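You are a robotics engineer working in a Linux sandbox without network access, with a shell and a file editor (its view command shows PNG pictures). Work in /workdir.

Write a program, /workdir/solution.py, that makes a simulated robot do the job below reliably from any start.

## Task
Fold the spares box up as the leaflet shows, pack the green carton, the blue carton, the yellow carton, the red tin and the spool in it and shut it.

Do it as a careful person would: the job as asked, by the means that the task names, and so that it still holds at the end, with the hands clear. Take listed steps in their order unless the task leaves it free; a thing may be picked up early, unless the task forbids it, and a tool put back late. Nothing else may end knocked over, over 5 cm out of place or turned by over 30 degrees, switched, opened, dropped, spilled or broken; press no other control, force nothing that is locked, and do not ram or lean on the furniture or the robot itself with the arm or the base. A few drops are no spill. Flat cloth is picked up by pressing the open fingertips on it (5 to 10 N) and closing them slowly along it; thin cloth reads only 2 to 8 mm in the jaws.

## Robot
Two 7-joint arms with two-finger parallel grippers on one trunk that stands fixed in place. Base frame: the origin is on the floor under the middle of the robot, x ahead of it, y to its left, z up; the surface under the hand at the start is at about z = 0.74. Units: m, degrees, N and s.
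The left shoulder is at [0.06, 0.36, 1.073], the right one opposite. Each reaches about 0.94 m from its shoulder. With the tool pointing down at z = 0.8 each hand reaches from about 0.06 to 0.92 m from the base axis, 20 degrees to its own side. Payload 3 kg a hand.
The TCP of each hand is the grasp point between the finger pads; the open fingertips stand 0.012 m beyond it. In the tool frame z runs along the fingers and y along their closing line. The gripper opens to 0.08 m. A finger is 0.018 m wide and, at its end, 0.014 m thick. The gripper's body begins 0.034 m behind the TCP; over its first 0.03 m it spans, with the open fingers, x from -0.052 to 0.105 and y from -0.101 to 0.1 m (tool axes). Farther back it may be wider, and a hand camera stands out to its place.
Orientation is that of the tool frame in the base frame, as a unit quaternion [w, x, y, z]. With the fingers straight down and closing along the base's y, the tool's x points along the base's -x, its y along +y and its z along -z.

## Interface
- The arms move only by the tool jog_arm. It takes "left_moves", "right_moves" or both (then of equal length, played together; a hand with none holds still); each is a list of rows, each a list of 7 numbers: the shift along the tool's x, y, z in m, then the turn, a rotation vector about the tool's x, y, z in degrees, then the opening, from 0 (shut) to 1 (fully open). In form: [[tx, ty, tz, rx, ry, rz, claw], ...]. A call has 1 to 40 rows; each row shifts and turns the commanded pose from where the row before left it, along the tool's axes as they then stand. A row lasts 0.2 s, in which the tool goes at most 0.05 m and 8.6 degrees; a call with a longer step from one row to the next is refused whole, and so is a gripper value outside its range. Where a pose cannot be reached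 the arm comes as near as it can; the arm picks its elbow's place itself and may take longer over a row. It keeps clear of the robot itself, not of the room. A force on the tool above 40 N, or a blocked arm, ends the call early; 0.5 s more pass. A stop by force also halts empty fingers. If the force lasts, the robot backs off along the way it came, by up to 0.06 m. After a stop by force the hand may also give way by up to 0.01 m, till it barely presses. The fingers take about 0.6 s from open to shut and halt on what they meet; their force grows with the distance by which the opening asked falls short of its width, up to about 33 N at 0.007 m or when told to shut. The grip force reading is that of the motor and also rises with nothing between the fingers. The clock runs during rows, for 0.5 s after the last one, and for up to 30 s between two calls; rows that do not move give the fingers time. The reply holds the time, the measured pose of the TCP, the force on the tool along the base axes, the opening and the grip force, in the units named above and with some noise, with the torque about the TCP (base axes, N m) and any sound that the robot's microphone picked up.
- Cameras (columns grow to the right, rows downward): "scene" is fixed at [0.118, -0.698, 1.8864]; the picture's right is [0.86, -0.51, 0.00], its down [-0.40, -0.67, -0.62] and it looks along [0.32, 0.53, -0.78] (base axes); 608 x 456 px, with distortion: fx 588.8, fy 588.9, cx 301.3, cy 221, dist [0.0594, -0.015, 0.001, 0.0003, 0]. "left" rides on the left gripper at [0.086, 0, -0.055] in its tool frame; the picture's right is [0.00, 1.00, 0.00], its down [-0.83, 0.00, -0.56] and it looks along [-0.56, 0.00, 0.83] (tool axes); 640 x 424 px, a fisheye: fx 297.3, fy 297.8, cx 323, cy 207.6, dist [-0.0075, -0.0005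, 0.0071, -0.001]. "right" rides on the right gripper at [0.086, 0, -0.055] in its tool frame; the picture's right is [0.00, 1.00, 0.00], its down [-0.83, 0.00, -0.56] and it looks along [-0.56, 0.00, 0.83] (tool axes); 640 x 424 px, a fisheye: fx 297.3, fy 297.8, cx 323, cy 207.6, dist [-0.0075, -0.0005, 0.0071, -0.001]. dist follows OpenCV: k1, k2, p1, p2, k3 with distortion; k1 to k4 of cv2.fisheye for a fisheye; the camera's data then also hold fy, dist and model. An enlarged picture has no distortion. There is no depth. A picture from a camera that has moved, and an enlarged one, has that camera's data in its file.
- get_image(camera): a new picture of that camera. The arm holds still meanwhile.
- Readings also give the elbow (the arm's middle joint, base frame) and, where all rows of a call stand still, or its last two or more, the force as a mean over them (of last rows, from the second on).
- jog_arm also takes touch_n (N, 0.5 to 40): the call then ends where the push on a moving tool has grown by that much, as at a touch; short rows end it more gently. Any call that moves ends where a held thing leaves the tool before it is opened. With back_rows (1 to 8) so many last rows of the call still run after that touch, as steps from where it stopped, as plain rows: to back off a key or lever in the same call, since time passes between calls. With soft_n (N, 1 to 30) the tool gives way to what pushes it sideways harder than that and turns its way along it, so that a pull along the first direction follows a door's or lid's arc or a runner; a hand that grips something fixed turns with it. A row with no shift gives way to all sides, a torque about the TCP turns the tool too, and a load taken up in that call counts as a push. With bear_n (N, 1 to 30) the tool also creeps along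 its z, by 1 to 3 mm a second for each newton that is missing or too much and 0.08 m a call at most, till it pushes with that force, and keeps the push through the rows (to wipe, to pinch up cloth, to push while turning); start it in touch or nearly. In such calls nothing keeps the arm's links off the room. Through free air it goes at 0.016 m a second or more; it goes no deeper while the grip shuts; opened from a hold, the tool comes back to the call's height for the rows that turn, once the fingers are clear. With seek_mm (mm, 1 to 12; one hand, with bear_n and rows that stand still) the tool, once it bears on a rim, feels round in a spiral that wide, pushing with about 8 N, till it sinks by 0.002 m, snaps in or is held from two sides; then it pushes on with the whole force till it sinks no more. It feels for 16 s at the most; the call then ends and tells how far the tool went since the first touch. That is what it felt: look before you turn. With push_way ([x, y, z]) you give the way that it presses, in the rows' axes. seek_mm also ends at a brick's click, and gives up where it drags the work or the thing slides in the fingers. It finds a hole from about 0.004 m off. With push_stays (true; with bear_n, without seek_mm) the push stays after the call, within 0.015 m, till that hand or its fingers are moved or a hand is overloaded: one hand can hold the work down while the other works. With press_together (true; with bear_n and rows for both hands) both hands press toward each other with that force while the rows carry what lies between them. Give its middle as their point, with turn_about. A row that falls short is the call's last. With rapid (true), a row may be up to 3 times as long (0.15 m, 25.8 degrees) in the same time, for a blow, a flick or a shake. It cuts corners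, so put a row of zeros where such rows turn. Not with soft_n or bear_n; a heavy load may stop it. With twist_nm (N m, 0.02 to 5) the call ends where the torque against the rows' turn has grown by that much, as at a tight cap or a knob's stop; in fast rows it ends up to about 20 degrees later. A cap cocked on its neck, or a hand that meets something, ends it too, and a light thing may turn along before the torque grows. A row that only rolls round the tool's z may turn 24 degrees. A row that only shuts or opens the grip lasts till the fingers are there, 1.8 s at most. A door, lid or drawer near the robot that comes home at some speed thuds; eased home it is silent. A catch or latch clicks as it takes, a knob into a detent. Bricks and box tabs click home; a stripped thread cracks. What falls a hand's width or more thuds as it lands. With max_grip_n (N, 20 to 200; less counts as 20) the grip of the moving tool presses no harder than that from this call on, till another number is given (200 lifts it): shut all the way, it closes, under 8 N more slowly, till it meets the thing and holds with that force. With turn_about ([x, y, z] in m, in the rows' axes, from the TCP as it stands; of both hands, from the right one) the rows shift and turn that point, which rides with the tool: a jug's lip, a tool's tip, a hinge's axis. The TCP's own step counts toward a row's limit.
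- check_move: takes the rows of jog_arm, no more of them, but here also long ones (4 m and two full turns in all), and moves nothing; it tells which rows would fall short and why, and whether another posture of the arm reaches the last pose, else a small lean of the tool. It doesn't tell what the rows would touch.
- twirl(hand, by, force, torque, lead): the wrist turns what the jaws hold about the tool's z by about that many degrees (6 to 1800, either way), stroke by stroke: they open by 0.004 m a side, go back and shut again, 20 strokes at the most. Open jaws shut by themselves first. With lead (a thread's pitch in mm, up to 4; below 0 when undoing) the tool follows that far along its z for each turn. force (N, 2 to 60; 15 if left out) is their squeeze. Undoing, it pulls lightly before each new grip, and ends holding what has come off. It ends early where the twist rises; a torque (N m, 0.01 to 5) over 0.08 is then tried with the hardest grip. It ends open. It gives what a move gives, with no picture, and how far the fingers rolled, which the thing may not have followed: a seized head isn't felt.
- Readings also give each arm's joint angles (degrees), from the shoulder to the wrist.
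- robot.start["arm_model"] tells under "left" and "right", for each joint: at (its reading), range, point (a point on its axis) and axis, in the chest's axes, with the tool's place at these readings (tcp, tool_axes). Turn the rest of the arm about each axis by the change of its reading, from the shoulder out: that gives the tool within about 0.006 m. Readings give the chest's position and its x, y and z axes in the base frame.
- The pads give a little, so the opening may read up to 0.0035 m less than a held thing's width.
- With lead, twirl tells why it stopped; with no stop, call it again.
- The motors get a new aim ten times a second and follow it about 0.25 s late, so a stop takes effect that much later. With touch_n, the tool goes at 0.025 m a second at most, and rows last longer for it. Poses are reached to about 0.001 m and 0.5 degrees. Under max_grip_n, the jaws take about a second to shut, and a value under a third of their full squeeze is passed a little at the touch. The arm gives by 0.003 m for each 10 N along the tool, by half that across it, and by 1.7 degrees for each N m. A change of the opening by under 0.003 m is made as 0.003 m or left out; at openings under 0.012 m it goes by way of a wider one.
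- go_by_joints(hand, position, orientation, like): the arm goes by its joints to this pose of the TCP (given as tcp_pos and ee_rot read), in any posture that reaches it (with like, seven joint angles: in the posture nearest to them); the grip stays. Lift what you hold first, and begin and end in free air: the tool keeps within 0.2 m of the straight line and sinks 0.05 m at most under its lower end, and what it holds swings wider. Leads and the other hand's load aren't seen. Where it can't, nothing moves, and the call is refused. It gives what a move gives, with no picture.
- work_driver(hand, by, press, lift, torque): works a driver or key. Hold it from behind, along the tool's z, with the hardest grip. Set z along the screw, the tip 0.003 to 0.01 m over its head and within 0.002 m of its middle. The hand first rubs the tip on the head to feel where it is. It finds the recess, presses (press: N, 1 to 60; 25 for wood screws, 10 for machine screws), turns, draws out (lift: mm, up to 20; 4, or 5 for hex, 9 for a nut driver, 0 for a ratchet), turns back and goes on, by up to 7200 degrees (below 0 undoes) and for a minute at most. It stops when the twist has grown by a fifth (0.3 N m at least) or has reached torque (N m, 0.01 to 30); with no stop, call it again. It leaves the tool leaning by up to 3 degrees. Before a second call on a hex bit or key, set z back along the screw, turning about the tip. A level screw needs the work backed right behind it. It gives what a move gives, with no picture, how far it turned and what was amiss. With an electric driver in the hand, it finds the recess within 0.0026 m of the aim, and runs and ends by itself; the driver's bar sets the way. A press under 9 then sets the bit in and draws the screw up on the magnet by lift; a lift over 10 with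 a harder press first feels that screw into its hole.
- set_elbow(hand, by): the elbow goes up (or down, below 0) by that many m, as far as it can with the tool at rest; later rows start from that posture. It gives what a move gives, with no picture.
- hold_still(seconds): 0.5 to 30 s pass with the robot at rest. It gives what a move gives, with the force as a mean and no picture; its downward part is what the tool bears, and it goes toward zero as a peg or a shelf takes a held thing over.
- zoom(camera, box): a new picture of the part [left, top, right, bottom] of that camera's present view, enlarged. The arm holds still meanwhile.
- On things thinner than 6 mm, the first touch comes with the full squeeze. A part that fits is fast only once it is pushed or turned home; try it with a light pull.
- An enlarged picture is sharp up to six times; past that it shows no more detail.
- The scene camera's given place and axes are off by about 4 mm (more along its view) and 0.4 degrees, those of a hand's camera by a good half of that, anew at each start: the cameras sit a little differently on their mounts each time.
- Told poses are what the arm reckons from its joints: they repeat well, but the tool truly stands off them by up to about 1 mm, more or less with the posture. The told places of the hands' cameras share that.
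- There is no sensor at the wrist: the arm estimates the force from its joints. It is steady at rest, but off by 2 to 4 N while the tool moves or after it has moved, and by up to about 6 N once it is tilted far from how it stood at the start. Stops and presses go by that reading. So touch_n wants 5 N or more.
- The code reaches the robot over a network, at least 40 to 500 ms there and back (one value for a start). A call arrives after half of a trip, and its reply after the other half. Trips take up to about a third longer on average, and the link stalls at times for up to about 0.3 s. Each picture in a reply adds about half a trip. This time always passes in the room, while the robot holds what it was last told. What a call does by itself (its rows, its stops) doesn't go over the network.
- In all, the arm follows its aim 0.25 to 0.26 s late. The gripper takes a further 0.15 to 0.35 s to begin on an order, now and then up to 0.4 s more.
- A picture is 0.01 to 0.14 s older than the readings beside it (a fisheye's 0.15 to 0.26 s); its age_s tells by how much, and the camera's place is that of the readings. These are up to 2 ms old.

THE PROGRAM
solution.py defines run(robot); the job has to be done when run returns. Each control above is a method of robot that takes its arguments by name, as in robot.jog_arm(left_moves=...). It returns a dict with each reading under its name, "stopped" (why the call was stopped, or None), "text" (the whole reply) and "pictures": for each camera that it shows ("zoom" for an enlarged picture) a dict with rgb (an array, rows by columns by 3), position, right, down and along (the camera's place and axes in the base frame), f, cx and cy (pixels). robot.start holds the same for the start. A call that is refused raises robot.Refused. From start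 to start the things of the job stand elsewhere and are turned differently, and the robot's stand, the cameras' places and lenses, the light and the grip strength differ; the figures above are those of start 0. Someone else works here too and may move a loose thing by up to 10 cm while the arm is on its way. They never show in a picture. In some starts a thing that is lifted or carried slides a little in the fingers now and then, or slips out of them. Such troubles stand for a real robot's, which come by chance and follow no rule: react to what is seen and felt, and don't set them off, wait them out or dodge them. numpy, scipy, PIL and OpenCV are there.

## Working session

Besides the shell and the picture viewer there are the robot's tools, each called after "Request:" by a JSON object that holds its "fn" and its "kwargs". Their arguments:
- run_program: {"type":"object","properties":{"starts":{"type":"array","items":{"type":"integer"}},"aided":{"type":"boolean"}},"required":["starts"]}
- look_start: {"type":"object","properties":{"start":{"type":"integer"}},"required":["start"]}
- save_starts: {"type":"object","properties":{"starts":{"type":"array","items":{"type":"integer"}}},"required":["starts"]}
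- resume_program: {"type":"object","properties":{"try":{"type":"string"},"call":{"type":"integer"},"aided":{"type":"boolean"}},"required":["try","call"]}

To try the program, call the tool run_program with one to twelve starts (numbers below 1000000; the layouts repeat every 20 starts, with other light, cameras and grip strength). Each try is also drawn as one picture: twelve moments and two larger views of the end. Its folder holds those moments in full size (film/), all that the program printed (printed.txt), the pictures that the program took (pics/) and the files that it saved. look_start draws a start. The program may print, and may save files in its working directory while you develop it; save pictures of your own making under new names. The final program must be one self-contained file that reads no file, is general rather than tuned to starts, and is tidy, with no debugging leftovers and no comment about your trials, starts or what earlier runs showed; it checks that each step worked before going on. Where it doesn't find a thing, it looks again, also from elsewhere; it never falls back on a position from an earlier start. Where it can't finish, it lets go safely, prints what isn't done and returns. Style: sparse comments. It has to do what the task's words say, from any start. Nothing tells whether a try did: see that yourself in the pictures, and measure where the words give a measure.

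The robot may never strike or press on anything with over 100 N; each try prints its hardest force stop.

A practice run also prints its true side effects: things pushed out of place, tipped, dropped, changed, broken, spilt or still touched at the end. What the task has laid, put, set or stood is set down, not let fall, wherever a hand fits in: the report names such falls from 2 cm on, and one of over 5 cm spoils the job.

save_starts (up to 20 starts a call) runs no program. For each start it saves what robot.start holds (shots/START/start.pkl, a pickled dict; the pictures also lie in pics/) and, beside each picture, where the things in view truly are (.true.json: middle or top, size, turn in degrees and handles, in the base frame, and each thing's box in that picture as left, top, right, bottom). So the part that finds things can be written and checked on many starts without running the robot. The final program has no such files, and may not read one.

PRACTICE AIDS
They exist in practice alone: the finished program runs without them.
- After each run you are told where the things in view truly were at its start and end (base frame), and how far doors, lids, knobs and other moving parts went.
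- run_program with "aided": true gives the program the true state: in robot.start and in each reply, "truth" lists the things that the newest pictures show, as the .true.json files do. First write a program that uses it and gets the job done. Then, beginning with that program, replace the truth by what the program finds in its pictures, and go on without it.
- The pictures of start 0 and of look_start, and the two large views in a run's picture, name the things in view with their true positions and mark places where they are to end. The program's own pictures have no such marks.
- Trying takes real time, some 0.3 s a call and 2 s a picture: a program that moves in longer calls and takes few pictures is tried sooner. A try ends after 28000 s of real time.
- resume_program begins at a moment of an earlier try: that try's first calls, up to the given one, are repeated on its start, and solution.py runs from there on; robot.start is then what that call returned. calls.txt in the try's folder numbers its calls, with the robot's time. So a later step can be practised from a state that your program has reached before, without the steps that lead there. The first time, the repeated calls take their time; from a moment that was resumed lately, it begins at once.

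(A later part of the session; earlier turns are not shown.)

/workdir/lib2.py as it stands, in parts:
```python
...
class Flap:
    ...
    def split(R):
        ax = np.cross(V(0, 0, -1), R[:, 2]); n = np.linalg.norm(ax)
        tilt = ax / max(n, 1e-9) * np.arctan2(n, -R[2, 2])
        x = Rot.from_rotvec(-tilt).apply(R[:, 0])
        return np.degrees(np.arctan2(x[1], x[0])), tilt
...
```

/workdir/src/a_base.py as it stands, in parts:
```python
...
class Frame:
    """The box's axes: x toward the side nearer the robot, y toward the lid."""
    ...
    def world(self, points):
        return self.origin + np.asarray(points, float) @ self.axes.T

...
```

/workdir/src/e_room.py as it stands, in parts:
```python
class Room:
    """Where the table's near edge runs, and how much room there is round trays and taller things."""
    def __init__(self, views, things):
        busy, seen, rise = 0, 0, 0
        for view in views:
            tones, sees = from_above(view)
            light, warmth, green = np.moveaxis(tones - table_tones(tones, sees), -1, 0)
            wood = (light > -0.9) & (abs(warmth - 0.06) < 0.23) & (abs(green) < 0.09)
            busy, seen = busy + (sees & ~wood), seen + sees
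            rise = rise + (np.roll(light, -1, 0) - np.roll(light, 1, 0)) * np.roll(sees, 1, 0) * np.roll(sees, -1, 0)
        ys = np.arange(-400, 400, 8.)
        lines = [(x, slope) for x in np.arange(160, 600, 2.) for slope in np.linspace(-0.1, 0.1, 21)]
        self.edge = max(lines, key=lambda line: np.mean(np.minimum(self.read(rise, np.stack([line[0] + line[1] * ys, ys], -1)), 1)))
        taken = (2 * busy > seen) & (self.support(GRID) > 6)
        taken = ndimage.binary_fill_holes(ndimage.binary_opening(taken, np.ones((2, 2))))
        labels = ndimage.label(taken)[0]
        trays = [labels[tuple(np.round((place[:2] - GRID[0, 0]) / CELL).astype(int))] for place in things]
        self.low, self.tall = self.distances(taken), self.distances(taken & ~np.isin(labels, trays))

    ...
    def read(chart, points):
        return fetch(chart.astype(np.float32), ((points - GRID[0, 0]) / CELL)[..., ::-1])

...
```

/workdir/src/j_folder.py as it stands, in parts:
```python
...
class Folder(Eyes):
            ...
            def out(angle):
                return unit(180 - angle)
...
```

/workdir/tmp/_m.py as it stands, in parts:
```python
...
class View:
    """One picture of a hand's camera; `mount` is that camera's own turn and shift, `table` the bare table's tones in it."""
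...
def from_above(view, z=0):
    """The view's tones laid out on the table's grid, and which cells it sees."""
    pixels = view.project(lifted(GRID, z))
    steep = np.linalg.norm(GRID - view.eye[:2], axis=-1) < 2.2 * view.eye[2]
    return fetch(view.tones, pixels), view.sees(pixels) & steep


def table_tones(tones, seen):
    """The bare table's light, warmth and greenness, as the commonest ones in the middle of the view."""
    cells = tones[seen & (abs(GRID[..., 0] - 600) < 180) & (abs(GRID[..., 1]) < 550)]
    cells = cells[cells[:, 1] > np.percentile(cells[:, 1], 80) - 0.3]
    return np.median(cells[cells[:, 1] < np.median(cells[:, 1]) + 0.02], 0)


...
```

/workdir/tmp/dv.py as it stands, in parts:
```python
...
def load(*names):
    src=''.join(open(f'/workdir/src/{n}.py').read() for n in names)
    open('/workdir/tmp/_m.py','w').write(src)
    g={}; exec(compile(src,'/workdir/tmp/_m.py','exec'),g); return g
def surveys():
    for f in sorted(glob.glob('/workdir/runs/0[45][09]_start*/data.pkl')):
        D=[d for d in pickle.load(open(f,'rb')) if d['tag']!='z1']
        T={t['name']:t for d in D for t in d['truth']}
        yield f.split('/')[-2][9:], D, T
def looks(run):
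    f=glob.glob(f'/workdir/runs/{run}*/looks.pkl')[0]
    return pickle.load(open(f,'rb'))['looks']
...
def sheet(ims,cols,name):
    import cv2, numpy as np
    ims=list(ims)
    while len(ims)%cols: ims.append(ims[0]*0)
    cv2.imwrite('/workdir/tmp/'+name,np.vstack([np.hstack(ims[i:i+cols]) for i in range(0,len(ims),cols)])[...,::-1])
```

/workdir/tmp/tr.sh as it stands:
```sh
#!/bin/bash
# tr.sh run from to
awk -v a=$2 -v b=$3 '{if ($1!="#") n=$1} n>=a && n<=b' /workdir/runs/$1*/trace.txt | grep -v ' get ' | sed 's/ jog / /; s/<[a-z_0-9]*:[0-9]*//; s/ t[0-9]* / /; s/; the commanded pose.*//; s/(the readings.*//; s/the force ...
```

```bash
cd /workdir; grep -n "# find\|# route" runs/096_start106/trace.txt | cut -c1-260; tmp/tr.sh 096_start106 570 665 190
```

```text
568:   # find blue carton 1 (48, 36, 26) local [ 216. -160.    0.] err [-30.5   6. ] 0 z17 tilt0
597:   # find blue carton 1 (48, 36, 26) local [ 187. -172.    0.] err [0.1 0.6] -2 z17 tilt0
602:   # route 187,-172,44,23 160,-134,61,3 133,-96,72,-18 106,-58,76,-38 79,-20,76,-59 52,18,74,-80
626:   # find yellow carton 1 (40, 32, 24) local [ 257. -140.    0.] err [-1.3  1. ] 3 z16 tilt0
631:   # route 257,-140,44,-152 197,-104,44,-140 137,-68,76,-127 78,-33,76,-115 18,3,61,-102 -42,39,73,-90
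657:   # find red tin 1 (44, 44, 22) local [-283.  405.    0.] err [1.  1.2] 70 z15 tilt0
662:   # route -283,405,44,40 -242,366,44,57 -201,328,44,73 -160,290,44,90 -160,210,131,90 -160,131,103,90 -160,52,44,90 -160,-28,44,90 -80,-28,76,90 -1,-28,76,90
691:   # find spool 1 (42, 42, 24) local [-353.  333.    0.] err [1.4 1.4] 70 z16 tilt0
696:   # route -353,333,44,40 -305,277,44,48 -257,222,44,55 -210,166,86,63 -162,110,91,71 -114,55,93,78 -66,-1,76,86
729:   # find spool 2 (42, 42, 24) local [-324.  298.    0.] err [0.4 0.9] 59 z16 tilt0
734:   # route -324,298,44,55 -275,241,44,61 -226,184,44,67 -177,127,91,73 -128,70,114,79 -79,14,92,85
760:   # find spool 1 (42, 42, 24) local [-42. -29.   0.] err [-0.4  0.6] 26 z15 tilt0
774:   # find green carton 1 (75, 28, 26) local [ 114. -206.    0.] err [2.  0.5] -3 z17 tilt0
779:   # route 114,-206,44,-68 77,-141,75,-75 41,-76,76,-82 5,-12,76,-88
806:   # find spool 1 (42, 42, 24) local [-42. -28.   0.] err [-0.6  0.2] 26 z15 tilt0
570 carry:1505 l[-42.4,40.4,78.3] e[-0.4,1.4,0.3] F[1,-1,-3] g40 | box[-1,-0,0]
571 confirm:989 l[-42.3,40.2,78.1] e[-0.3,1.2,0.1] F[1,-1,-3] g40 | box[-1,-0,0]
   # confirm 0.48 [0.6 0.4 0. ]
573 set_down:1511 l[-42.3,39.7,22.2] e[-0.3,0.7,1.7] F[2,-2,3] g40 | box[-0,-0,-0]
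574 set_down:1517 l[-42.1,39.7,20.5] e[-0.1,0.7,0.0] F[1,-1,2] g46 | box[-0,-0,-0]
575 set_down:1518 l[-41.7,39.5,70.7] e[0.3,0.5,0.2] F[0,0,-2] g46 | box[-0,-0,-0]
576 watch:926 l[3.3,-44.3,252.6] e[-0.9,1.0,0.6] F[-1,0,0] g80 r[-75.0,371.7,270.3] e[0.0,-0.9,0.3] F[0,1,-1] g80 | box[-0,-0,-0]
577 watch:926 l[-1.3,-54.7,252.4] e[-1.3,0.3,0.4] F[1,0,-1] g80 r[-0.5,196.0,270.0] e[-0.5,1.0,0.0] F[1,3,0] g80 | box[-0,-0,-0]
578 set spread:222
579 watch:926 l[-1.3,-54.7,252.4] e[-1.3,0.3,0.4] F[0,0,-1] g80 r[0.8,193.8,251.9] e[0.8,-1.2,-0.1] F[1,1,-2] g80 | box[-0,-0,-0]
   # look 2 fit 0.53  err [-1.2 -0.1 -0. ] []
582 park:209 l[124.9,-116.0,270.9] e[-1.4,0.5,0.9] F[-1,-1,0] g80 | box[-1,-1,0]
583 park:209 l[251.7,-178.0,270.5] e[-1.6,-0.6,0.5] F[0,0,1] g80 | box[-1,-1,0]
584 park:209 l[378.2,-239.0,270.6] e[-2.0,-0.8,0.6] F[-1,1,0] g80 | box[-1,-1,0]
585 set spread:222
586 park:209 l[380.0,-238.3,270.5] e[-0.2,-0.1,0.5] F[-1,0,-1] g80 | box[-1,-1,0]
587 find:1446 r[-109.1,247.3,252.3] e[0.3,-1.0,0.3] F[1,3,0] g80 | box[-1,-1,0]
588 find:1446 r[-217.3,301.9,251.9] e[0.7,-0.4,-0.1] F[4,1,0] g80 | box[-1,-1,0]
589 find:1446 r[-325.9,355.5,251.2] e[0.6,-0.8,-0.8] F[-1,0,0] g80 | box[-1,-1,0]
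590 find:1446 r[-324.8,355.2,109.2] e[1.7,-1.1,-0.8] F[1,1,-1] g80 | box[-1,-1,0]
   # find red tin 1 (44, 44, 22) local [-283.  405.    0.] err [1.  1.2] 70 z15 tilt0
592 pick:1488 r[-281.1,403.6,72.1] e[1.9,-1.0,-0.9] F[0,1,0] g70 | box[-1,-1,0]
593 pick:1489 r[-281.5,403.1,22.5] e[1.5,-1.5,-0.5] F[2,2,-1] g70 | box[-1,-1,0]
594 pick:1492 r[-281.5,403.2,22.4] e[1.5,-1.4,-0.6] F[2,2,-1] g70 | box[-1,-1,0]
595 pick:1493 r[-281.5,403.2,22.4] e[1.5,-1.4,-0.6] F[1,2,-1] g43 | box[-1,-1,0]
   # route -283,405,44,40 -242,366,44,57 -201,328,44,73 -160,290,44,90 -160,210,131,90 -160,131,103,90 -160,52,44,90 -160,-28,44,90 -80,-28,76,90 -1,-28,76,90
596 carry:1504 r[-281.6,403.5,43.0] e[1.4,-1.1,-1.0] F[1,1,-2] g43 | box[-1,-1,0]
597 carry:1505 r[-81.1,-28.7,75.2] e[-120.1,-0.7,-2.8] F[2,3,-1] g43 | box[-1,-1,0]
598 carry:1505 r[39.5,-29.7,77.5] e[0.5,-1.7,-0.5] F[1,1,-2] g43 | box[-1,-1,0]
599 confirm:989 r[39.4,-29.7,77.5] e[0.4,-1.7,-0.5] F[1,1,-2] g43 | box[-1,-1,0]
   # confirm 0.42 [-0.   0.2  0. ]
601 set_down:1511 r[39.4,-30.0,21.0] e[0.4,-2.0,0.5] F[0,2,0] g43 | box[-1,-1,0]
602 set_down:1517 r[39.6,-29.7,20.0] e[0.6,-1.7,-0.5] F[0,2,-1] g48 | box[-1,-1,0]
603 set_down:1518 r[39.6,-29.7,70.3] e[0.6,-1.7,-0.2] F[1,2,-2] g48 | box[-1,-1,0]
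604 watch:926 l[276.3,-207.7,269.4] e[0.0,0.1,-0.6] F[2,-1,0] g80 r[4.7,76.0,252.0] e[0.6,-2.5,0.0] F[2,1,0] g80 | box[-1,-1,0]
605 watch:926 l[150.8,-148.1,269.5] e[1.6,-0.7,-0.5] F[1,0,0] g80 r[-8.7,150.1,251.6] e[0.3,-2.7,-0.4] F[0,2,-1] g80 | box[-1,-1,0]
606 set spread:222
607 watch:926 l[-1.2,-54.4,270.2] e[-1.2,0.6,0.2] F[1,-1,0] g80 r[0.7,192.7,251.9] e[0.7,-2.3,-0.1] F[0,2,0] g80 | box[-1,-1,0]
608 watch:926 l[-1.2,-54.6,252.0] e[-1.2,0.4,0.0] F[0,0,0] g80 r[0.7,192.8,251.9] e[0.7,-2.2,-0.1] F[0,1,-1] g80 | box[-1,-1,0]
   # look 2 fit 0.53  err [-0.9 -0.  -0. ] []
611 park:209 l[125.5,-115.4,270.0] e[-1.3,0.6,0.0] F[0,0,0] g80 | box[-1,-1,0]
612 park:209 l[252.2,-176.3,270.0] e[-1.3,0.5,0.0] F[-1,0,0] g80 | box[-1,-1,0]
613 park:209 l[380.0,-238.0,270.2] e[-0.4,-0.1,0.2] F[-1,-1,0] g80 | box[-1,-1,0]
614 set spread:222
615 park:209 l[380.4,-237.8,270.2] e[0.0,0.0,0.2] F[0,0,0] g80 | box[-1,-1,0]
616 find:1446 r[-131.0,223.2,251.8] e[0.4,-1.6,-0.2] F[2,1,1] g80 | box[-1,-1,0]
617 find:1446 r[-263.9,253.1,250.9] e[0.2,-1.5,-1.1] F[1,0,-2] g80 | box[-1,-1,0]
618 find:1446 r[-384.4,290.5,250.9] e[0.2,-0.3,-1.1] F[-1,2,-2] g80 | box[-1,-1,0]
619 set spread:222
620 find:1446 r[-396.2,284.5,109.1] e[0.5,0.2,-0.9] F[1,1,0] g80 | box[-1,-1,0]
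   # find spool 1 (42, 42, 24) local [-353.  333.    0.] err [1.4 1.4] 70 z16 tilt0
622 pick:1488 r[-352.8,333.2,72.5] e[0.4,0.3,-0.5] F[3,3,0] g68 | box[-1,-1,0]
623 pick:1489 r[-352.7,333.5,22.1] e[0.5,0.6,-0.9] F[0,3,0] g68 | box[-1,-1,0]
624 pick:1492 r[-352.7,333.5,22.5] e[0.5,0.6,-0.5] F[0,3,0] g68 | box[-1,-1,0]
625 pick:1493 r[-352.9,333.5,22.6] e[0.3,0.6,-0.4] F[0,3,1] g41 | box[-1,-1,0]
   # route -353,333,44,40 -305,277,44,48 -257,222,44,55 -210,166,86,63 -162,110,91,71 -114,55,93,78 -66,-1,76,86
626 carry:1504 r[-353.2,333.1,44.0] e[-0.0,0.2,0.0] F[2,2,-3] g41 | box[-1,-1,0]
627 carry:1505 r[-290.9,261.4,44.0] e[-248.9,290.4,-34.0] F[1,0,-1] g31 | box[-1,-1,0] STOP stopped in row 7 (right hand): the held thing left the tool
628 stow:1545 r[-291.6,261.0,44.1] e[-0.7,-0.4,0.1] F[-1,2,-2] g0 | box[-1,-1,0]
629 release:262 r[-290.8,260.9,69.1] e[0.1,-0.5,0.1] F[1,2,-1] g0 | box[-1,-1,0]
630 withdraw:1583 r[-308.1,286.4,129.1] e[-0.5,0.6,0.0] F[1,1,-1] g0 | box[-1,-1,0]
631 release:262 l[380.3,-237.9,295.3] e[0.1,0.4,0.4] F[1,0,-1] g80 | box[-1,-1,0]
632 withdraw:1583 l[397.3,-263.1,355.6] e[0.1,-0.4,0.3] F[0,0,-1] g80 | box[-1,-1,0]
633 set spread:222
634 watch:926 l[287.0,-226.9,354.8] e[0.4,-1.1,-0.5] F[1,-1,0] g80 r[-226.7,288.1,251.7] e[0.2,-0.1,-0.3] F[-2,1,-2] g80 | box[-1,-1,0]
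635 watch:926 l[155.2,-158.4,355.2] e[1.0,-1.9,-0.1] F[0,-1,1] g80 r[-123.7,258.3,251.9] e[0.7,0.5,-0.1] F[2,4,-2] g80 | box[-1,-1,0]
636 set spread:222
637 watch:926 l[0.0,-54.0,355.4] e[0.0,1.0,0.1] F[-1,0,1] g80 r[0.5,195.6,250.8] e[0.5,0.6,-1.2] F[2,2,-3] g80 | box[-1,-1,0]
638 watch:926 l[-0.5,-54.7,252.6] e[-0.5,0.3,0.6] F[2,-1,0] g80 r[0.7,195.5,250.9] e[0.7,0.5,-1.1] F[1,-1,-2] g80 | box[-1,-1,0]
   # look 2 fit 0.53 nbe=86 err [-1. -0. -0.] []
641 park:209 l[126.4,-115.3,270.3] e[-0.3,0.8,0.3] F[0,0,1] g80 | box[-1,-1,0]
642 park:209 l[253.8,-175.0,271.1] e[0.4,2.1,1.1] F[-1,1,0] g80 | box[-1,-1,0]
643 park:209 l[380.0,-235.8,270.7] e[-0.1,2.3,0.7] F[-1,-1,0] g80 | box[-1,-1,0]
644 set spread:222
645 park:209 l[380.6,-237.9,271.0] e[0.4,0.3,1.0] F[-1,-1,0] g80 | box[-1,-1,0]
646 find:1446 r[-111.8,200.6,250.9] e[0.4,0.9,-1.1] F[2,1,-1] g80 | box[-1,-1,0]
647 find:1446 r[-223.7,204.9,252.3] e[0.7,0.5,0.3] F[0,0,0] g80 | box[-1,-1,0]
648 find:1446 r[-332.7,212.5,251.7] e[-0.0,0.5,-0.3] F[0,3,-2] g80 | box[-1,-1,0]
649 set spread:222
650 find:1446 r[-336.3,209.1,110.1] e[0.4,-0.0,0.1] F[2,2,0] g80 | box[-1,-1,0]
652 park:209 l[380.0,-237.7,270.2] e[-0.1,0.4,0.2] F[-1,0,0] g80 | box[-1,-1,0]
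653 park:209 l[380.0,-237.7,270.2] e[-0.1,0.4,0.2] F[-1,0,0] g80 | box[-1,-1,0]
654 find:1446 r[-353.9,233.3,189.6] e[0.8,-1.5,0.4] F[0,3,-2] g80 | box[-1,-1,0]
655 find:1446 r[-353.3,233.7,110.1] e[1.4,-1.1,0.1] F[2,0,-1] g80 | box[-1,-1,0]
   # find spool 2 (42, 42, 24) local [-324.  298.    0.] err [0.4 0.9] 59 z16 tilt0
657 pick:1488 r[-323.2,296.6,73.3] e[1.1,-1.1,0.3] F[0,0,-1] g68 | box[-1,-1,0]
658 pick:1489 r[-323.1,296.4,23.4] e[1.2,-1.2,0.4] F[3,1,-1] g68 | box[-1,-1,0]
659 pick:1492 r[-323.1,296.4,23.4] e[1.2,-1.2,0.4] F[3,1,-1] g68 | box[-1,-1,0]
660 pick:1493 r[-323.6,296.5,23.7] e[0.6,-1.1,0.7] F[2,1,-2] g44 | box[-1,-1,0]
   # route -324,298,44,55 -275,241,44,61 -226,184,44,67 -177,127,91,73 -128,70,114,79 -79,14,92,85
661 carry:1504 r[-324.4,297.2,43.1] e[-0.1,-0.4,-0.9] F[0,2,-2] g44 | box[-1,-1,0]
662 carry:1505 r[-40.9,-30.0,77.8] e[1.1,-1.0,-0.2] F[0,3,-1] g42 | box[-1,-1,0]
663 confirm:989 r[-41.2,-29.8,77.8] e[0.8,-0.8,-0.2] F[0,3,-1] g42 | box[-1,-1,0]
   # confirm 0.45 [0.6 0.1 0. ]
665 set_down:1511 r[-41.0,-30.2,27.5] e[1.0,-1.2,7.0] F[1,2,-2] g42 | box[-0,-0,-0] STOP stopped in row 3 (right hand): changed by as much as was asked
```

View /workdir/runs/096_start106/film.png

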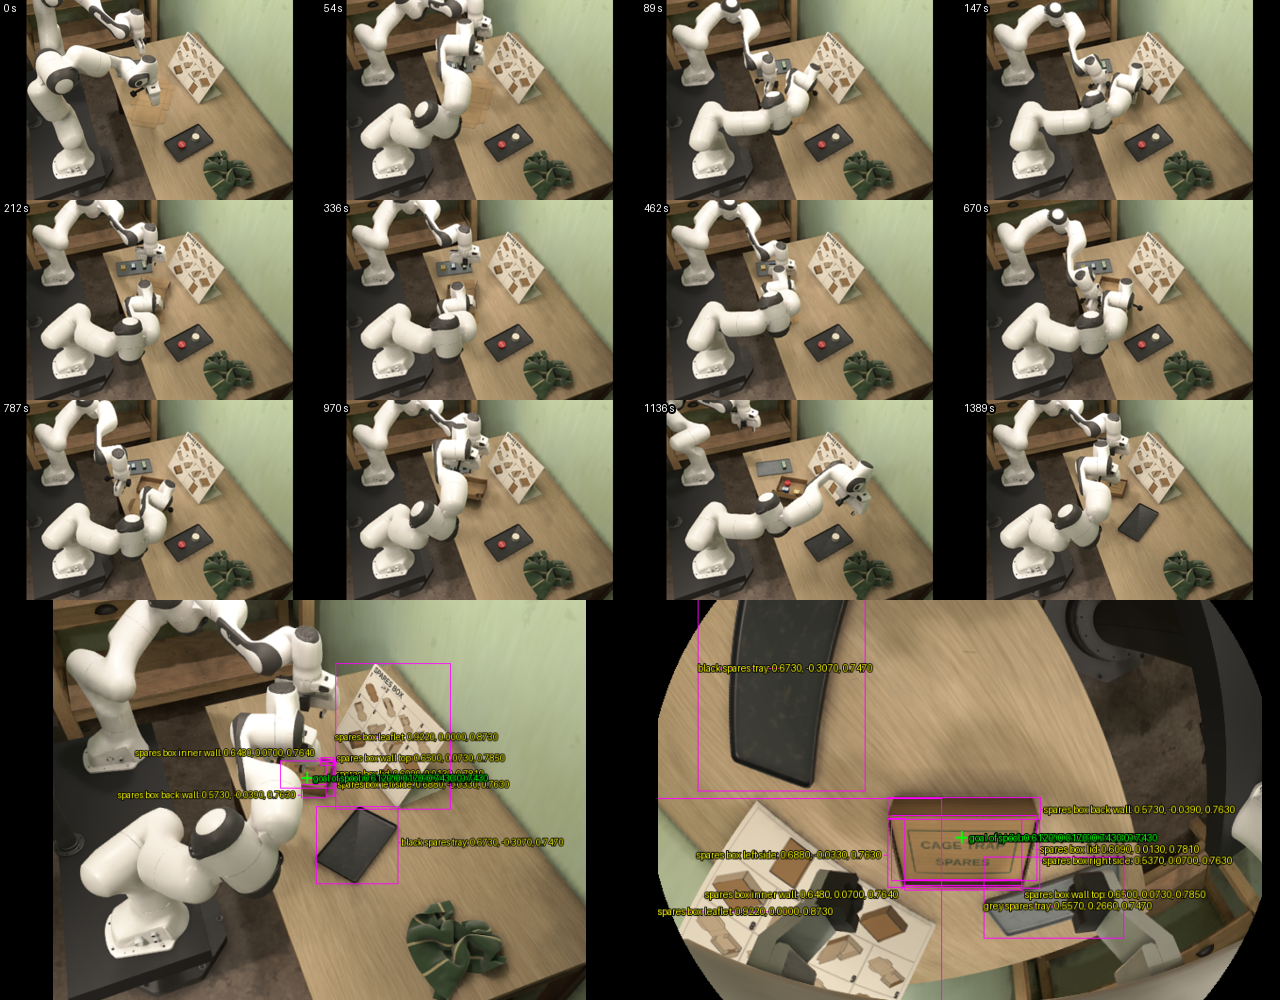

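```bash
cd /workdir/tmp && export OPENBLAS_NUM_THREADS=1 && cat > tt1.py <<'EOF'
from dv import *
import numpy as np, cv2
G=load('a_base','b_model','c_view','d_fit','e_room'); globals().update(G)
ims=[]
for run,calls in (('096_start106',range(620,700)),('096_start101',range(585,640))):
    for L in looks(run):
        if L['call'] in calls:
            t=L['T']['black spares tray']; print(run,L['call'],L['tag'][:2],t['centre'],t['yaw'],t['size'], [ (k,L['T'][k]['centre']) for k in ('red tin','spool')])
            if L['tag'][0]=='find' and len(ims)<4 and (run,L['call']) not in (('096_start106',621),) and not (run=='096_start106' and L['call']>660): ims.append(cv2.resize(L['pics'][-1][1]['rgb'],None,fx=1.2,fy=1.2))
print(L['T']['grey spares tray'])
sheet(ims,2,'x.png')
EOF
python3 tt1.py; cd ..; tmp/tr.sh 096_start101 594 604 170
```

```text
096_start106 621 ('find', 'spool') [0.668, -0.465, 0.747] 101.0 [0.15, 0.26, 0.014] [('red tin', [0.596, 0.067, 0.754]), ('spool', [0.717, -0.455, 0.756])]
096_start106 640 ('look', (-90, 70, 240)) [0.668, -0.464, 0.747] 102.0 [0.15, 0.26, 0.014] [('red tin', [0.596, 0.067, 0.754]), ('spool', [0.714, -0.409, 0.756])]
096_start106 656 ('find', 'spool') [0.668, -0.464, 0.747] 102.0 [0.15, 0.26, 0.014] [('red tin', [0.596, 0.067, 0.754]), ('spool', [0.714, -0.409, 0.756])]
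096_start106 664 ('confirm',) [0.684, -0.474, 0.757] 111.0 [0.15, 0.26, 0.014] [('red tin', [0.596, 0.067, 0.754]), ('spool', [0.662, 0.02, 0.808])]
096_start106 674 ('look', (-90, 70, 240)) [0.684, -0.474, 0.757] 111.0 [0.15, 0.26, 0.014] [('red tin', [0.596, 0.067, 0.754]), ('spool', [0.663, 0.02, 0.755])]
096_start106 683 ('find', 'spool') [0.684, -0.474, 0.757] 111.0 [0.15, 0.26, 0.014] [('red tin', [0.596, 0.067, 0.754]), ('spool', [0.663, 0.02, 0.755])]
096_start106 696 ('find', 'green carton') [0.673, -0.307, 0.747] 125.0 [0.15, 0.26, 0.014] [('red tin', [0.596, 0.067, 0.754]), ('spool', [0.663, 0.02, 0.755])]
096_start101 588 ('look', (-90, 70, 240)) [0.599, -0.481, 0.747] -144.0 [0.15, 0.26, 0.014] [('red tin', [0.627, -0.521, 0.755]), ('spool', [0.571, -0.44, 0.756])]
096_start101 599 ('find', 'red tin') [0.599, -0.481, 0.747] -144.0 [0.15, 0.26, 0.014] [('red tin', [0.627, -0.521, 0.755]), ('spool', [0.571, -0.44, 0.756])]
096_start101 613 ('look', (-90, 70, 240)) [0.599, -0.481, 0.747] -144.0 [0.15, 0.26, 0.014] [('red tin', [0.602, -0.492, 0.755]), ('spool', [0.571, -0.44, 0.756])]
096_start101 624 ('find', 'red tin') [0.599, -0.481, 0.747] -144.0 [0.15, 0.26, 0.014] [('red tin', [0.602, -0.492, 0.755]), ('spool', [0.571, -0.44, 0.756])]
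096_start101 632 ('confirm',) [0.599, -0.481, 0.747] -144.0 [0.15, 0.26, 0.014] [('red tin', [0.656, 0.047, 0.81]), ('spool', [0.571, -0.44, 0.756])]
{'name': 'grey spares tray', 'centre': [0.613, 0.32, 0.747], 'size': [0.15, 0.26, 0.014], 'yaw': 21.0, 'tilt': 0, 'foot_top_z': [0.74, 0.754]}
594 park:209 l[440.9,-220.2,269.7] e[0.1,-0.8,-0.3] F[-1,2,-1] g79 | box[-1,-1,-0]
595 find:1446 r[-101.0,262.3,251.7] e[1.1,-1.5,-0.3] F[1,-1,2] g80 | box[-1,-1,-0]
596 find:1446 r[-203.0,331.7,252.1] e[1.0,-1.3,0.1] F[1,-1,3] g80 | box[-1,-1,-0]
597 find:1446 r[-304.9,401.4,251.7] e[1.1,-0.8,-0.3] F[1,-2,2] g80 | box[-1,-1,-0]
598 find:1446 r[-304.7,400.9,109.8] e[1.3,-1.3,-0.2] F[-1,-1,3] g80 | box[-1,-1,-0]
   # find red tin 1 (44, 44, 22) local [-253.  459.    0.] err [0.3 0.8] -45 z15 tilt0
600 pick:1488 r[-251.4,458.0,72.8] e[1.5,-1.2,-0.2] F[-2,-1,2] g70 | box[-1,-1,-0]
601 pick:1489 r[-251.3,457.5,37.8] e[1.6,-1.7,14.8] F[-1,1,4] g70 | box[-1,-1,-0] STOP stopped in row 2 (right hand): changed by as much as was asked
602 release:262 r[-251.9,458.0,63.1] e[-0.6,0.6,0.3] F[-1,0,1] g70 | box[-1,-1,-0]
603 withdraw:1583 r[-268.0,482.9,123.1] e[0.6,-0.1,0.0] F[-1,0,2] g70 | box[-1,-1,-0]
604 release:262 l[440.7,-219.3,295.2] e[-0.0,0.2,0.6] F[-1,1,-2] g79 | box[-1,-1,-0]
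```

View /workdir/tmp/x.png

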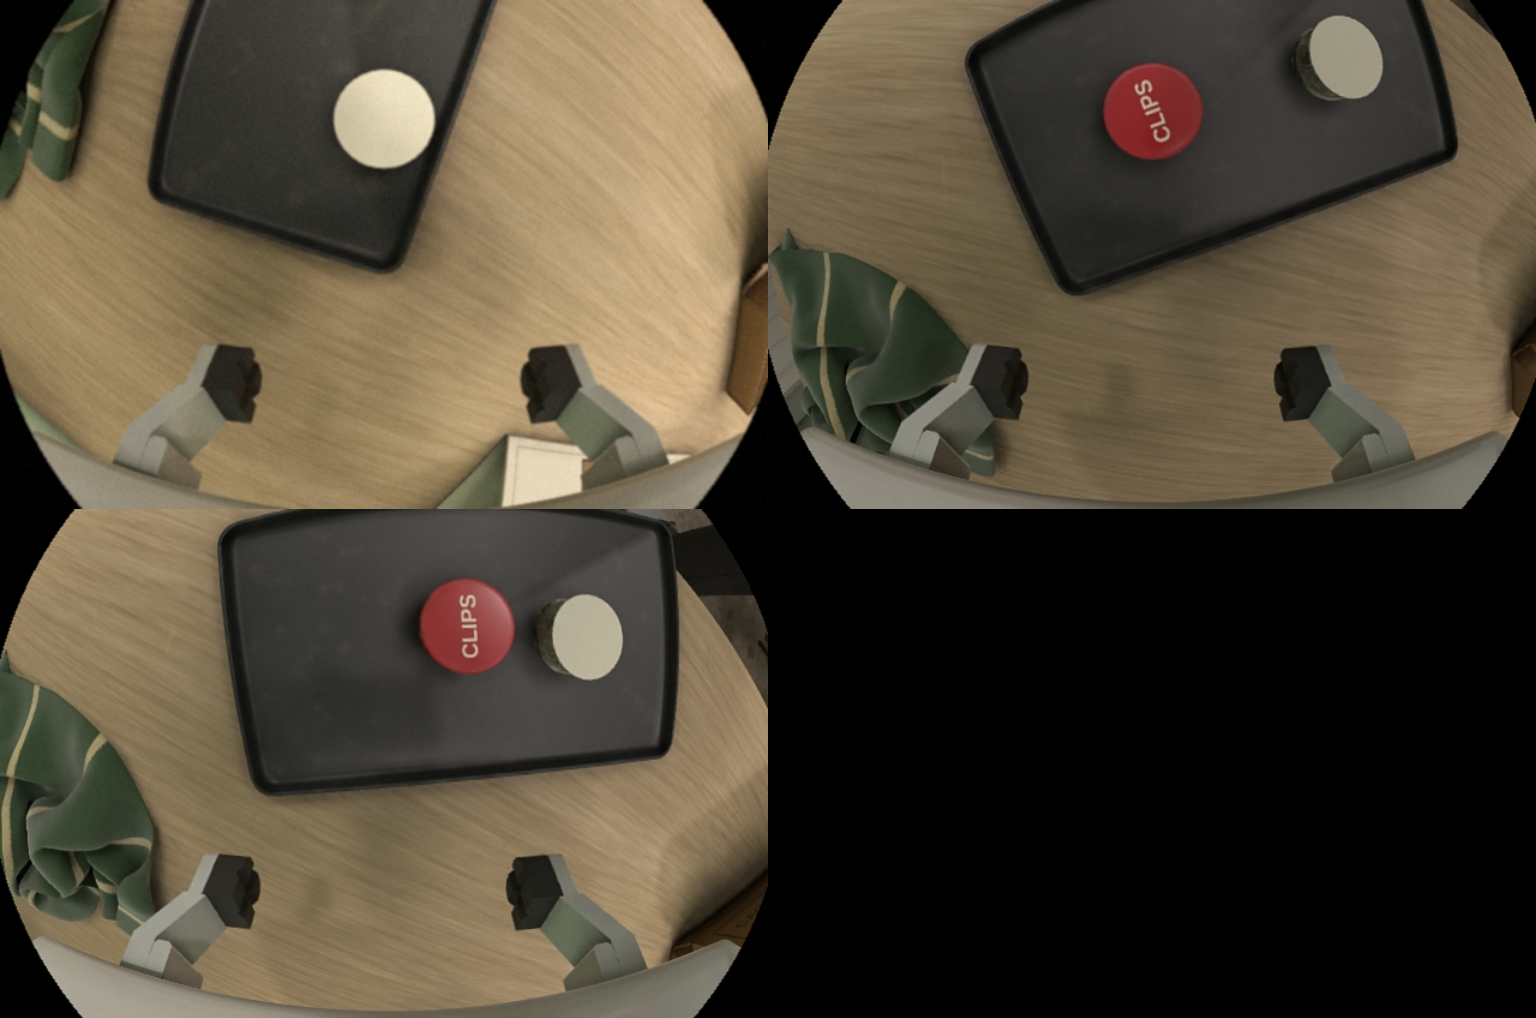

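```bash
cd /workdir/tmp && export OPENBLAS_NUM_THREADS=1 && cat > tt2.py <<'EOF'
from dv import *
import numpy as np, cv2
G=load('a_base','b_model','c_view','d_fit','e_room'); globals().update(G)
for f in sorted(glob.glob('/workdir/runs/09[1356]*/looks.pkl')):
    S=pickle.load(open(f,'rb')); room=Room.__new__(Room); room.__dict__.update(S['room']); out=[]
    for name in ('black spares tray','grey spares tray'):
        t=S['looks'][0]['T'][name]; F=Frame((t['centre'][0]*1000,t['centre'][1]*1000,t['yaw']),1)
        a,b=t['size'][0]*500,t['size'][1]*500
        p=np.array([(s*a,y,0) for s in (1,-1) for y in np.linspace(-b+15,b-15,20)]+[(x,s*b,0) for s in (1,-1) for x in np.linspace(-a+15,a-15,12)])
        v=room.read(room.low,F.world(p)[:,:2]); out.append(f"{t['size'][:2]} {np.percentile(v,[0,10,50,90,100]).round()}")
        last=t
        for L in S['looks']:
            u=L['T'][name]
            if np.hypot(*np.subtract(u['centre'],last['centre'])[:2])>0.003: out.append(f"MOVED@{L['call']}"); last=u
    print(f.split('/')[-2],*out)
EOF
python3 tt2.py
```

```text
091_start60 [0.15, 0.26] [-11. -10.  -2.   7.   9.] [0.15, 0.26] [-14. -13.   1.  12.  13.]
091_start61 [0.15, 0.26] [-9. -8. -0.  3.  4.] MOVED@432 [0.15, 0.26] [-6. -6.  0.  5.  6.]
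091_start62 [0.15, 0.26] [-7. -6.  0.  4.  5.] [0.15, 0.26] [-11. -10.  -2.  12.  14.]
091_start64 [0.15, 0.26] [-8. -8.  3.  5.  7.] [0.15, 0.26] [-9. -7. -2.  9. 11.]
093_start60 [0.15, 0.26] [-11. -11.  -3.   5.   8.] [0.15, 0.26] [-14. -13.   1.  11.  12.]
093_start62 [0.15, 0.26] [-7. -6.  0.  3.  4.] MOVED@368 [0.15, 0.26] [-12. -10.  -3.  12.  14.]
093_start64 [0.15, 0.26] [-8. -7.  3.  5.  6.] [0.15, 0.26] [-9. -8. -2. 11. 13.]
095_start80 [0.15, 0.26] [-12. -11.  -0.  12.  14.] [0.15, 0.26] [-14. -12.  -1.   5.   6.]
095_start82 [0.15, 0.26] [-5. -4.  0.  9. 10.] MOVED@358 [0.15, 0.26] [-11. -10.  -3.  10.  11.]
095_start84 [0.15, 0.26] [-3. -3. -1.  3.  3.] [0.15, 0.26] [-12. -11.  -1.   7.  10.]
095_start96 [0.15, 0.26] [-6. -5. -0.  3.  4.] [0.15, 0.26] [-13. -12.  -0.   9.  11.]
096_start101 [0.15, 0.26] [-15. -14.   3.   9.  10.] MOVED@544 [0.15, 0.26] [-13. -12.  -0.   5.   6.]
096_start103 [0.15, 0.26] [-8. -7. -2. 10. 11.] [0.15, 0.26] [-23. -16.   1.  12.  16.]
096_start105 [0.15, 0.26] [-9. -9. -1.  4.  5.] [0.15, 0.26] [-14. -13.  -1.   8.  10.]
096_start106 [0.15, 0.26] [-9. -7. -1.  8. 10.] MOVED@664 MOVED@696 [0.15, 0.26] [-7. -5.  0. 13. 14.]
096_start107 [0.15, 0.26] [-10.  -8.  -2.   4.   5.] [0.15, 0.26] [-21. -18.   0.   7.   8.]
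096_start108 [0.15, 0.26] [-11. -11.  -1.   5.   6.] [0.15, 0.26] [-14. -13.  -3.   6.   7.]
```

```bash
cd /workdir/tmp && export OPENBLAS_NUM_THREADS=1 && cat plan.py | head -60; cat > tt3.py <<'EOF'
from dv import *
import numpy as np, cv2
G=load('a_base','b_model','c_view','d_fit','e_room')
src=open('_m.py').read()
for z in (0,8,14):
  s2=src.replace("""            light, warmth, green = np.moveaxis(tones - table_tones(tones, sees), -1, 0)
            wood""",f"""            t0,s0=tones,sees; tones,sees=from_above(view,{z})
            light, warmth, green = np.moveaxis(tones - table_tones(tones, sees), -1, 0)
            wood""").replace("            rise = rise +","            light,sees=t0[...,0],s0\n            rise = rise +")
  G={}; exec(s2,G); globals().update(G); A=[]
  for name_,D,T in surveys():
    views=[View(d['hand'],d['pic'],np.zeros(6),np.zeros(3,np.float32),80) for d in D if d['tag'] in('o1','o2')] if 'pic' in D[0] else print(D[0].keys())
    room=Room(views,[np.array(T[n]['centre'])*1000 for n in ('red tin','spool','blue carton','green carton')]); out=[]
    for name in ('black spares tray','grey spares tray'):
        t=T[name]; F=Frame((t['centre'][0]*1000,t['centre'][1]*1000,t['yaw']),1)
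        a,b=t['size'][0]*500,t['size'][1]*500
        p=np.array([(s*a,y,0) for s in (1,-1) for y in np.linspace(-b+15,b-15,20)]+[(x,s*b,0) for s in (1,-1) for x in np.linspace(-a+15,a-15,12)])
        v=room.read(room.low,F.world(p)[:,:2]); out+= [v.min(),v.max()]
    A.append(out)
  print(z); print(np.round(A).astype(int).T)
EOF
python3 tt3.py
```

```text
from dry import *
import multiprocessing as mp
ROOMS=pickle.load(open('rooms.pkl','rb'))
class Plan(Dry):
    def make_room(s,*stages):
        goal=better_place(s.room,stages,s.box,s.folds)
        if goal is not None:
            s.robot.tag='slide '+stages[0]; s.slide(goal); s.look((-90,)); s.text+=' %s>%d,%d,%d'%(stages[0][:2],*goal.place)
        n=strain(s.room,stages[0],s.box.place[None],s.box.mirror,s.folds)[0]
        if n>=10: s.text+=f' !{stages[0][:2]}{n:.0f}'
def one(k):
    r,p,th=ROOMS[k]; job=Plan(p,1 if cos(p[2])<0 else -1); job.room=Room.__new__(Room); job.room.__dict__.update(r); job.text='%d: %d,%d,%d'%(k,*p)
    job.robot.tag='survey'; job.overview(540,260,340,10); job.overview(); job.watch(-90); job.work()
    bad=[f"{t[-12:]}:{key}{v[key]:.0f}" for t,v in judge(job.robot).items() for key,b in dict(clear=v['clear']<(9 if 'tuck' in v['wc'] else 20 if 'front wall' in t else 24),q6=v['q6']<15 and t!='survey',q7=v['q7']<5,err=v['err']>5).items() if b]
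    return job.text+' '+' '.join(bad)
if __name__=='__main__':
    with mp.Pool(2) as pool: print('\n'.join(pool.map(one,sorted(ROOMS))))Traceback (most recent call last):
  File "/workdir/tmp/tt3.py", line 15, in <module>
    t=T[name]; F=Frame((t['centre'][0]*1000,t['centre'][1]*1000,t['yaw']),1)
      ~^^^^^^
KeyError: 'grey spares tray'
```

```bash
cd /workdir/tmp && export OPENBLAS_NUM_THREADS=1 && sed -i "s/        t=T\[name\]; F=/        t=[v for k,v in T.items() if 'tray' in k and 'inside' not in k and (v['centre'][1]<0)==(name[0]=='b')][0]; F=/" tt3.py && python3 tt3.py; python3 - <<'EOF'
import sys; sys.path.insert(0,'/workdir/tmp')
from dv import *
for n,D,T in surveys(): print(n,[d['tag'] for d in D],[k for k in T if 'spares box' not in k][:14])
EOF
grep -n "rooms.pkl" *.py | head
```

```text
24 ['o1', 'o1', 'o2', 'o2', 'w1', 'w1', 'w2', 'w2'] ['green carton', 'blue carton', 'yellow carton', 'red tin', 'spool', 'black spares tray', 'grey spares tray', 'green cloth']
21 ['o1', 'o1', 'o2', 'o2', 'w1', 'w1', 'w2', 'w2'] ['green carton', 'blue carton', 'yellow carton', 'red tin', 'spool', 'grey spares tray', 'black spares tray']
22 ['o1', 'o1', 'o2', 'o2', 'w1', 'w1', 'w2', 'w2'] ['green carton', 'blue carton', 'yellow carton', 'red tin', 'spool', 'black spares tray']
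26 ['o1', 'o1', 'o2', 'o2', 'w1', 'w1', 'w2', 'w2'] ['green carton', 'blue carton', 'yellow carton', 'red tin', 'spool', 'grey spares tray']
29 ['o1', 'o1', 'o2', 'o2', 'w1', 'w1', 'w2', 'w2'] ['green carton', 'blue carton', 'yellow carton', 'red tin', 'spool', 'black spares tray']
30 ['o1', 'o1', 'o2', 'o2', 'w1', 'w1', 'w2', 'w2'] ['green carton', 'blue carton', 'yellow carton', 'red tin', 'spool', 'grey spares tray', 'black spares tray']
33 ['o1', 'o1', 'o2', 'o2', 'w1', 'w1', 'w2', 'w2'] ['green carton', 'blue carton', 'yellow carton', 'red tin', 'spool', 'black spares tray', 'grey spares tray']
34 ['o1', 'o1', 'o2', 'o2', 'w1', 'w1', 'w2', 'w2'] ['green carton', 'blue carton', 'yellow carton', 'red tin', 'spool', 'black spares tray', 'grey spares tray']
36 ['o1', 'o1', 'o2', 'o2', 'w1', 'w1', 'w2', 'w2'] ['green carton', 'blue carton', 'yellow carton', 'red tin', 'spool', 'black spares tray']
37 ['o1', 'o1', 'o2', 'o2', 'w1', 'w1', 'w2', 'w2'] ['green carton', 'blue carton', 'yellow carton', 'red tin', 'spool', 'black spares tray', 'grey spares tray']
39 ['o1', 'o1', 'o2', 'o2', 'w1', 'w1', 'w2', 'w2'] ['green carton', 'blue carton', 'yellow carton', 'red tin', 'spool', 'black spares tray', 'grey spares tray']
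plan.py:3:ROOMS=pickle.load(open('rooms.pkl','rb'))
rooms.py:13:pickle.dump(out,open('rooms.pkl','wb')); print(sorted(out),[round(out[k][0]['edge'][0]) for k in sorted(out)])Traceback (most recent call last):
  File "/workdir/tmp/tt3.py", line 15, in <module>
    t=[v for k,v in T.items() if 'tray' in k and 'inside' not in k and (v['centre'][1]<0)==(name[0]=='b')][0]; F=Frame((t['centre'][0]*1000,t['centre'][1]*1000,t['yaw']),1)
      ~~~~~~~~~~~~~~~~~~~~~~~~~~~~~~~~~~~~~~~~~~~~~~~~~~~~~~~~~~~~~~~~~~~~~~~~~~~~~~~~~~~~~~~~~~~~~~~~~~~~^^^
IndexError: list index out of range
```

```bash
cd /workdir/tmp && export OPENBLAS_NUM_THREADS=1 && python3 - <<'EOF'
s=open('tt3.py').read()
a=s.index("        t=[v for"); b=s.index("; F=Frame((t[")
s=s[:a]+"        if name not in T: out+=[99,99]; continue\n        t=T[name]"+s[b:]
open('tt3.py','w').write(s)
EOF
python3 tt3.py; cat rooms.py
```

```text
0
[[ -6 -13  -7  99  -7  -5  -7 -10 -11 -10 -13]
 [  3   5   6  99  14  15   3   7   5  14   5]
 [ -9 -10  99  -9  99  -6  -5  -9  99 -10 -11]
 [  6   6  99   3  99   2   9  12  99  12   5]]
8
[[-2 -5 -4 99 -6 -1 -3 -4 -5 -5 -8]
 [ 2  6  5 99  4  5  2  3  4  4  4]
 [-4 -3 99 -4 99 -7 -6 -4 99 -4 -4]
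 [ 3  3 99  2 99  9  6  9 99  2  2]]
14
[[-2 -3 -5 99 -4 -3 -3 -5 -7 -4 -6]
 [ 6  7  8 99  7  8  7  6  8  3  6]
 [-8 -6 99 -3 99 -7 -8 -6 99 -6 -5]
 [ 8  9 99 10 99 17  8 14 99  7  5]]
from dv import *
import numpy as np
G=load('a_base','b_model','c_view','d_fit','e_room','f_things','g_plan'); globals().update(G)
out={}
for n,D,T in surveys():
    k=int(n)%20; views=[]
    for d in D:
        if d['tag'] in ('o1','o2'):
            v=View(d['hand'],d['pic'],np.zeros(6),np.zeros(3,np.float32),d['gap']); v.leave_out(*d['other'][other_hand(d['hand'])]); views.append(v)
    if len(views)<4: continue
    th=[np.array(T[t[0]]['centre'])*1000 for t in THINGS if t[0] in T]; b=T['spares box']
    out[k]=(Room(views,th).__dict__,vec(b['centre'][0]*1000,b['centre'][1]*1000,b['yaw']),[(t[0],vec(*np.array(T[t[0]]['centre'][:2])*1000,T[t[0]]['yaw'])) for t in THINGS if t[0] in T])
pickle.dump(out,open('rooms.pkl','wb')); print(sorted(out),[round(out[k][0]['edge'][0]) for k in sorted(out)])
```

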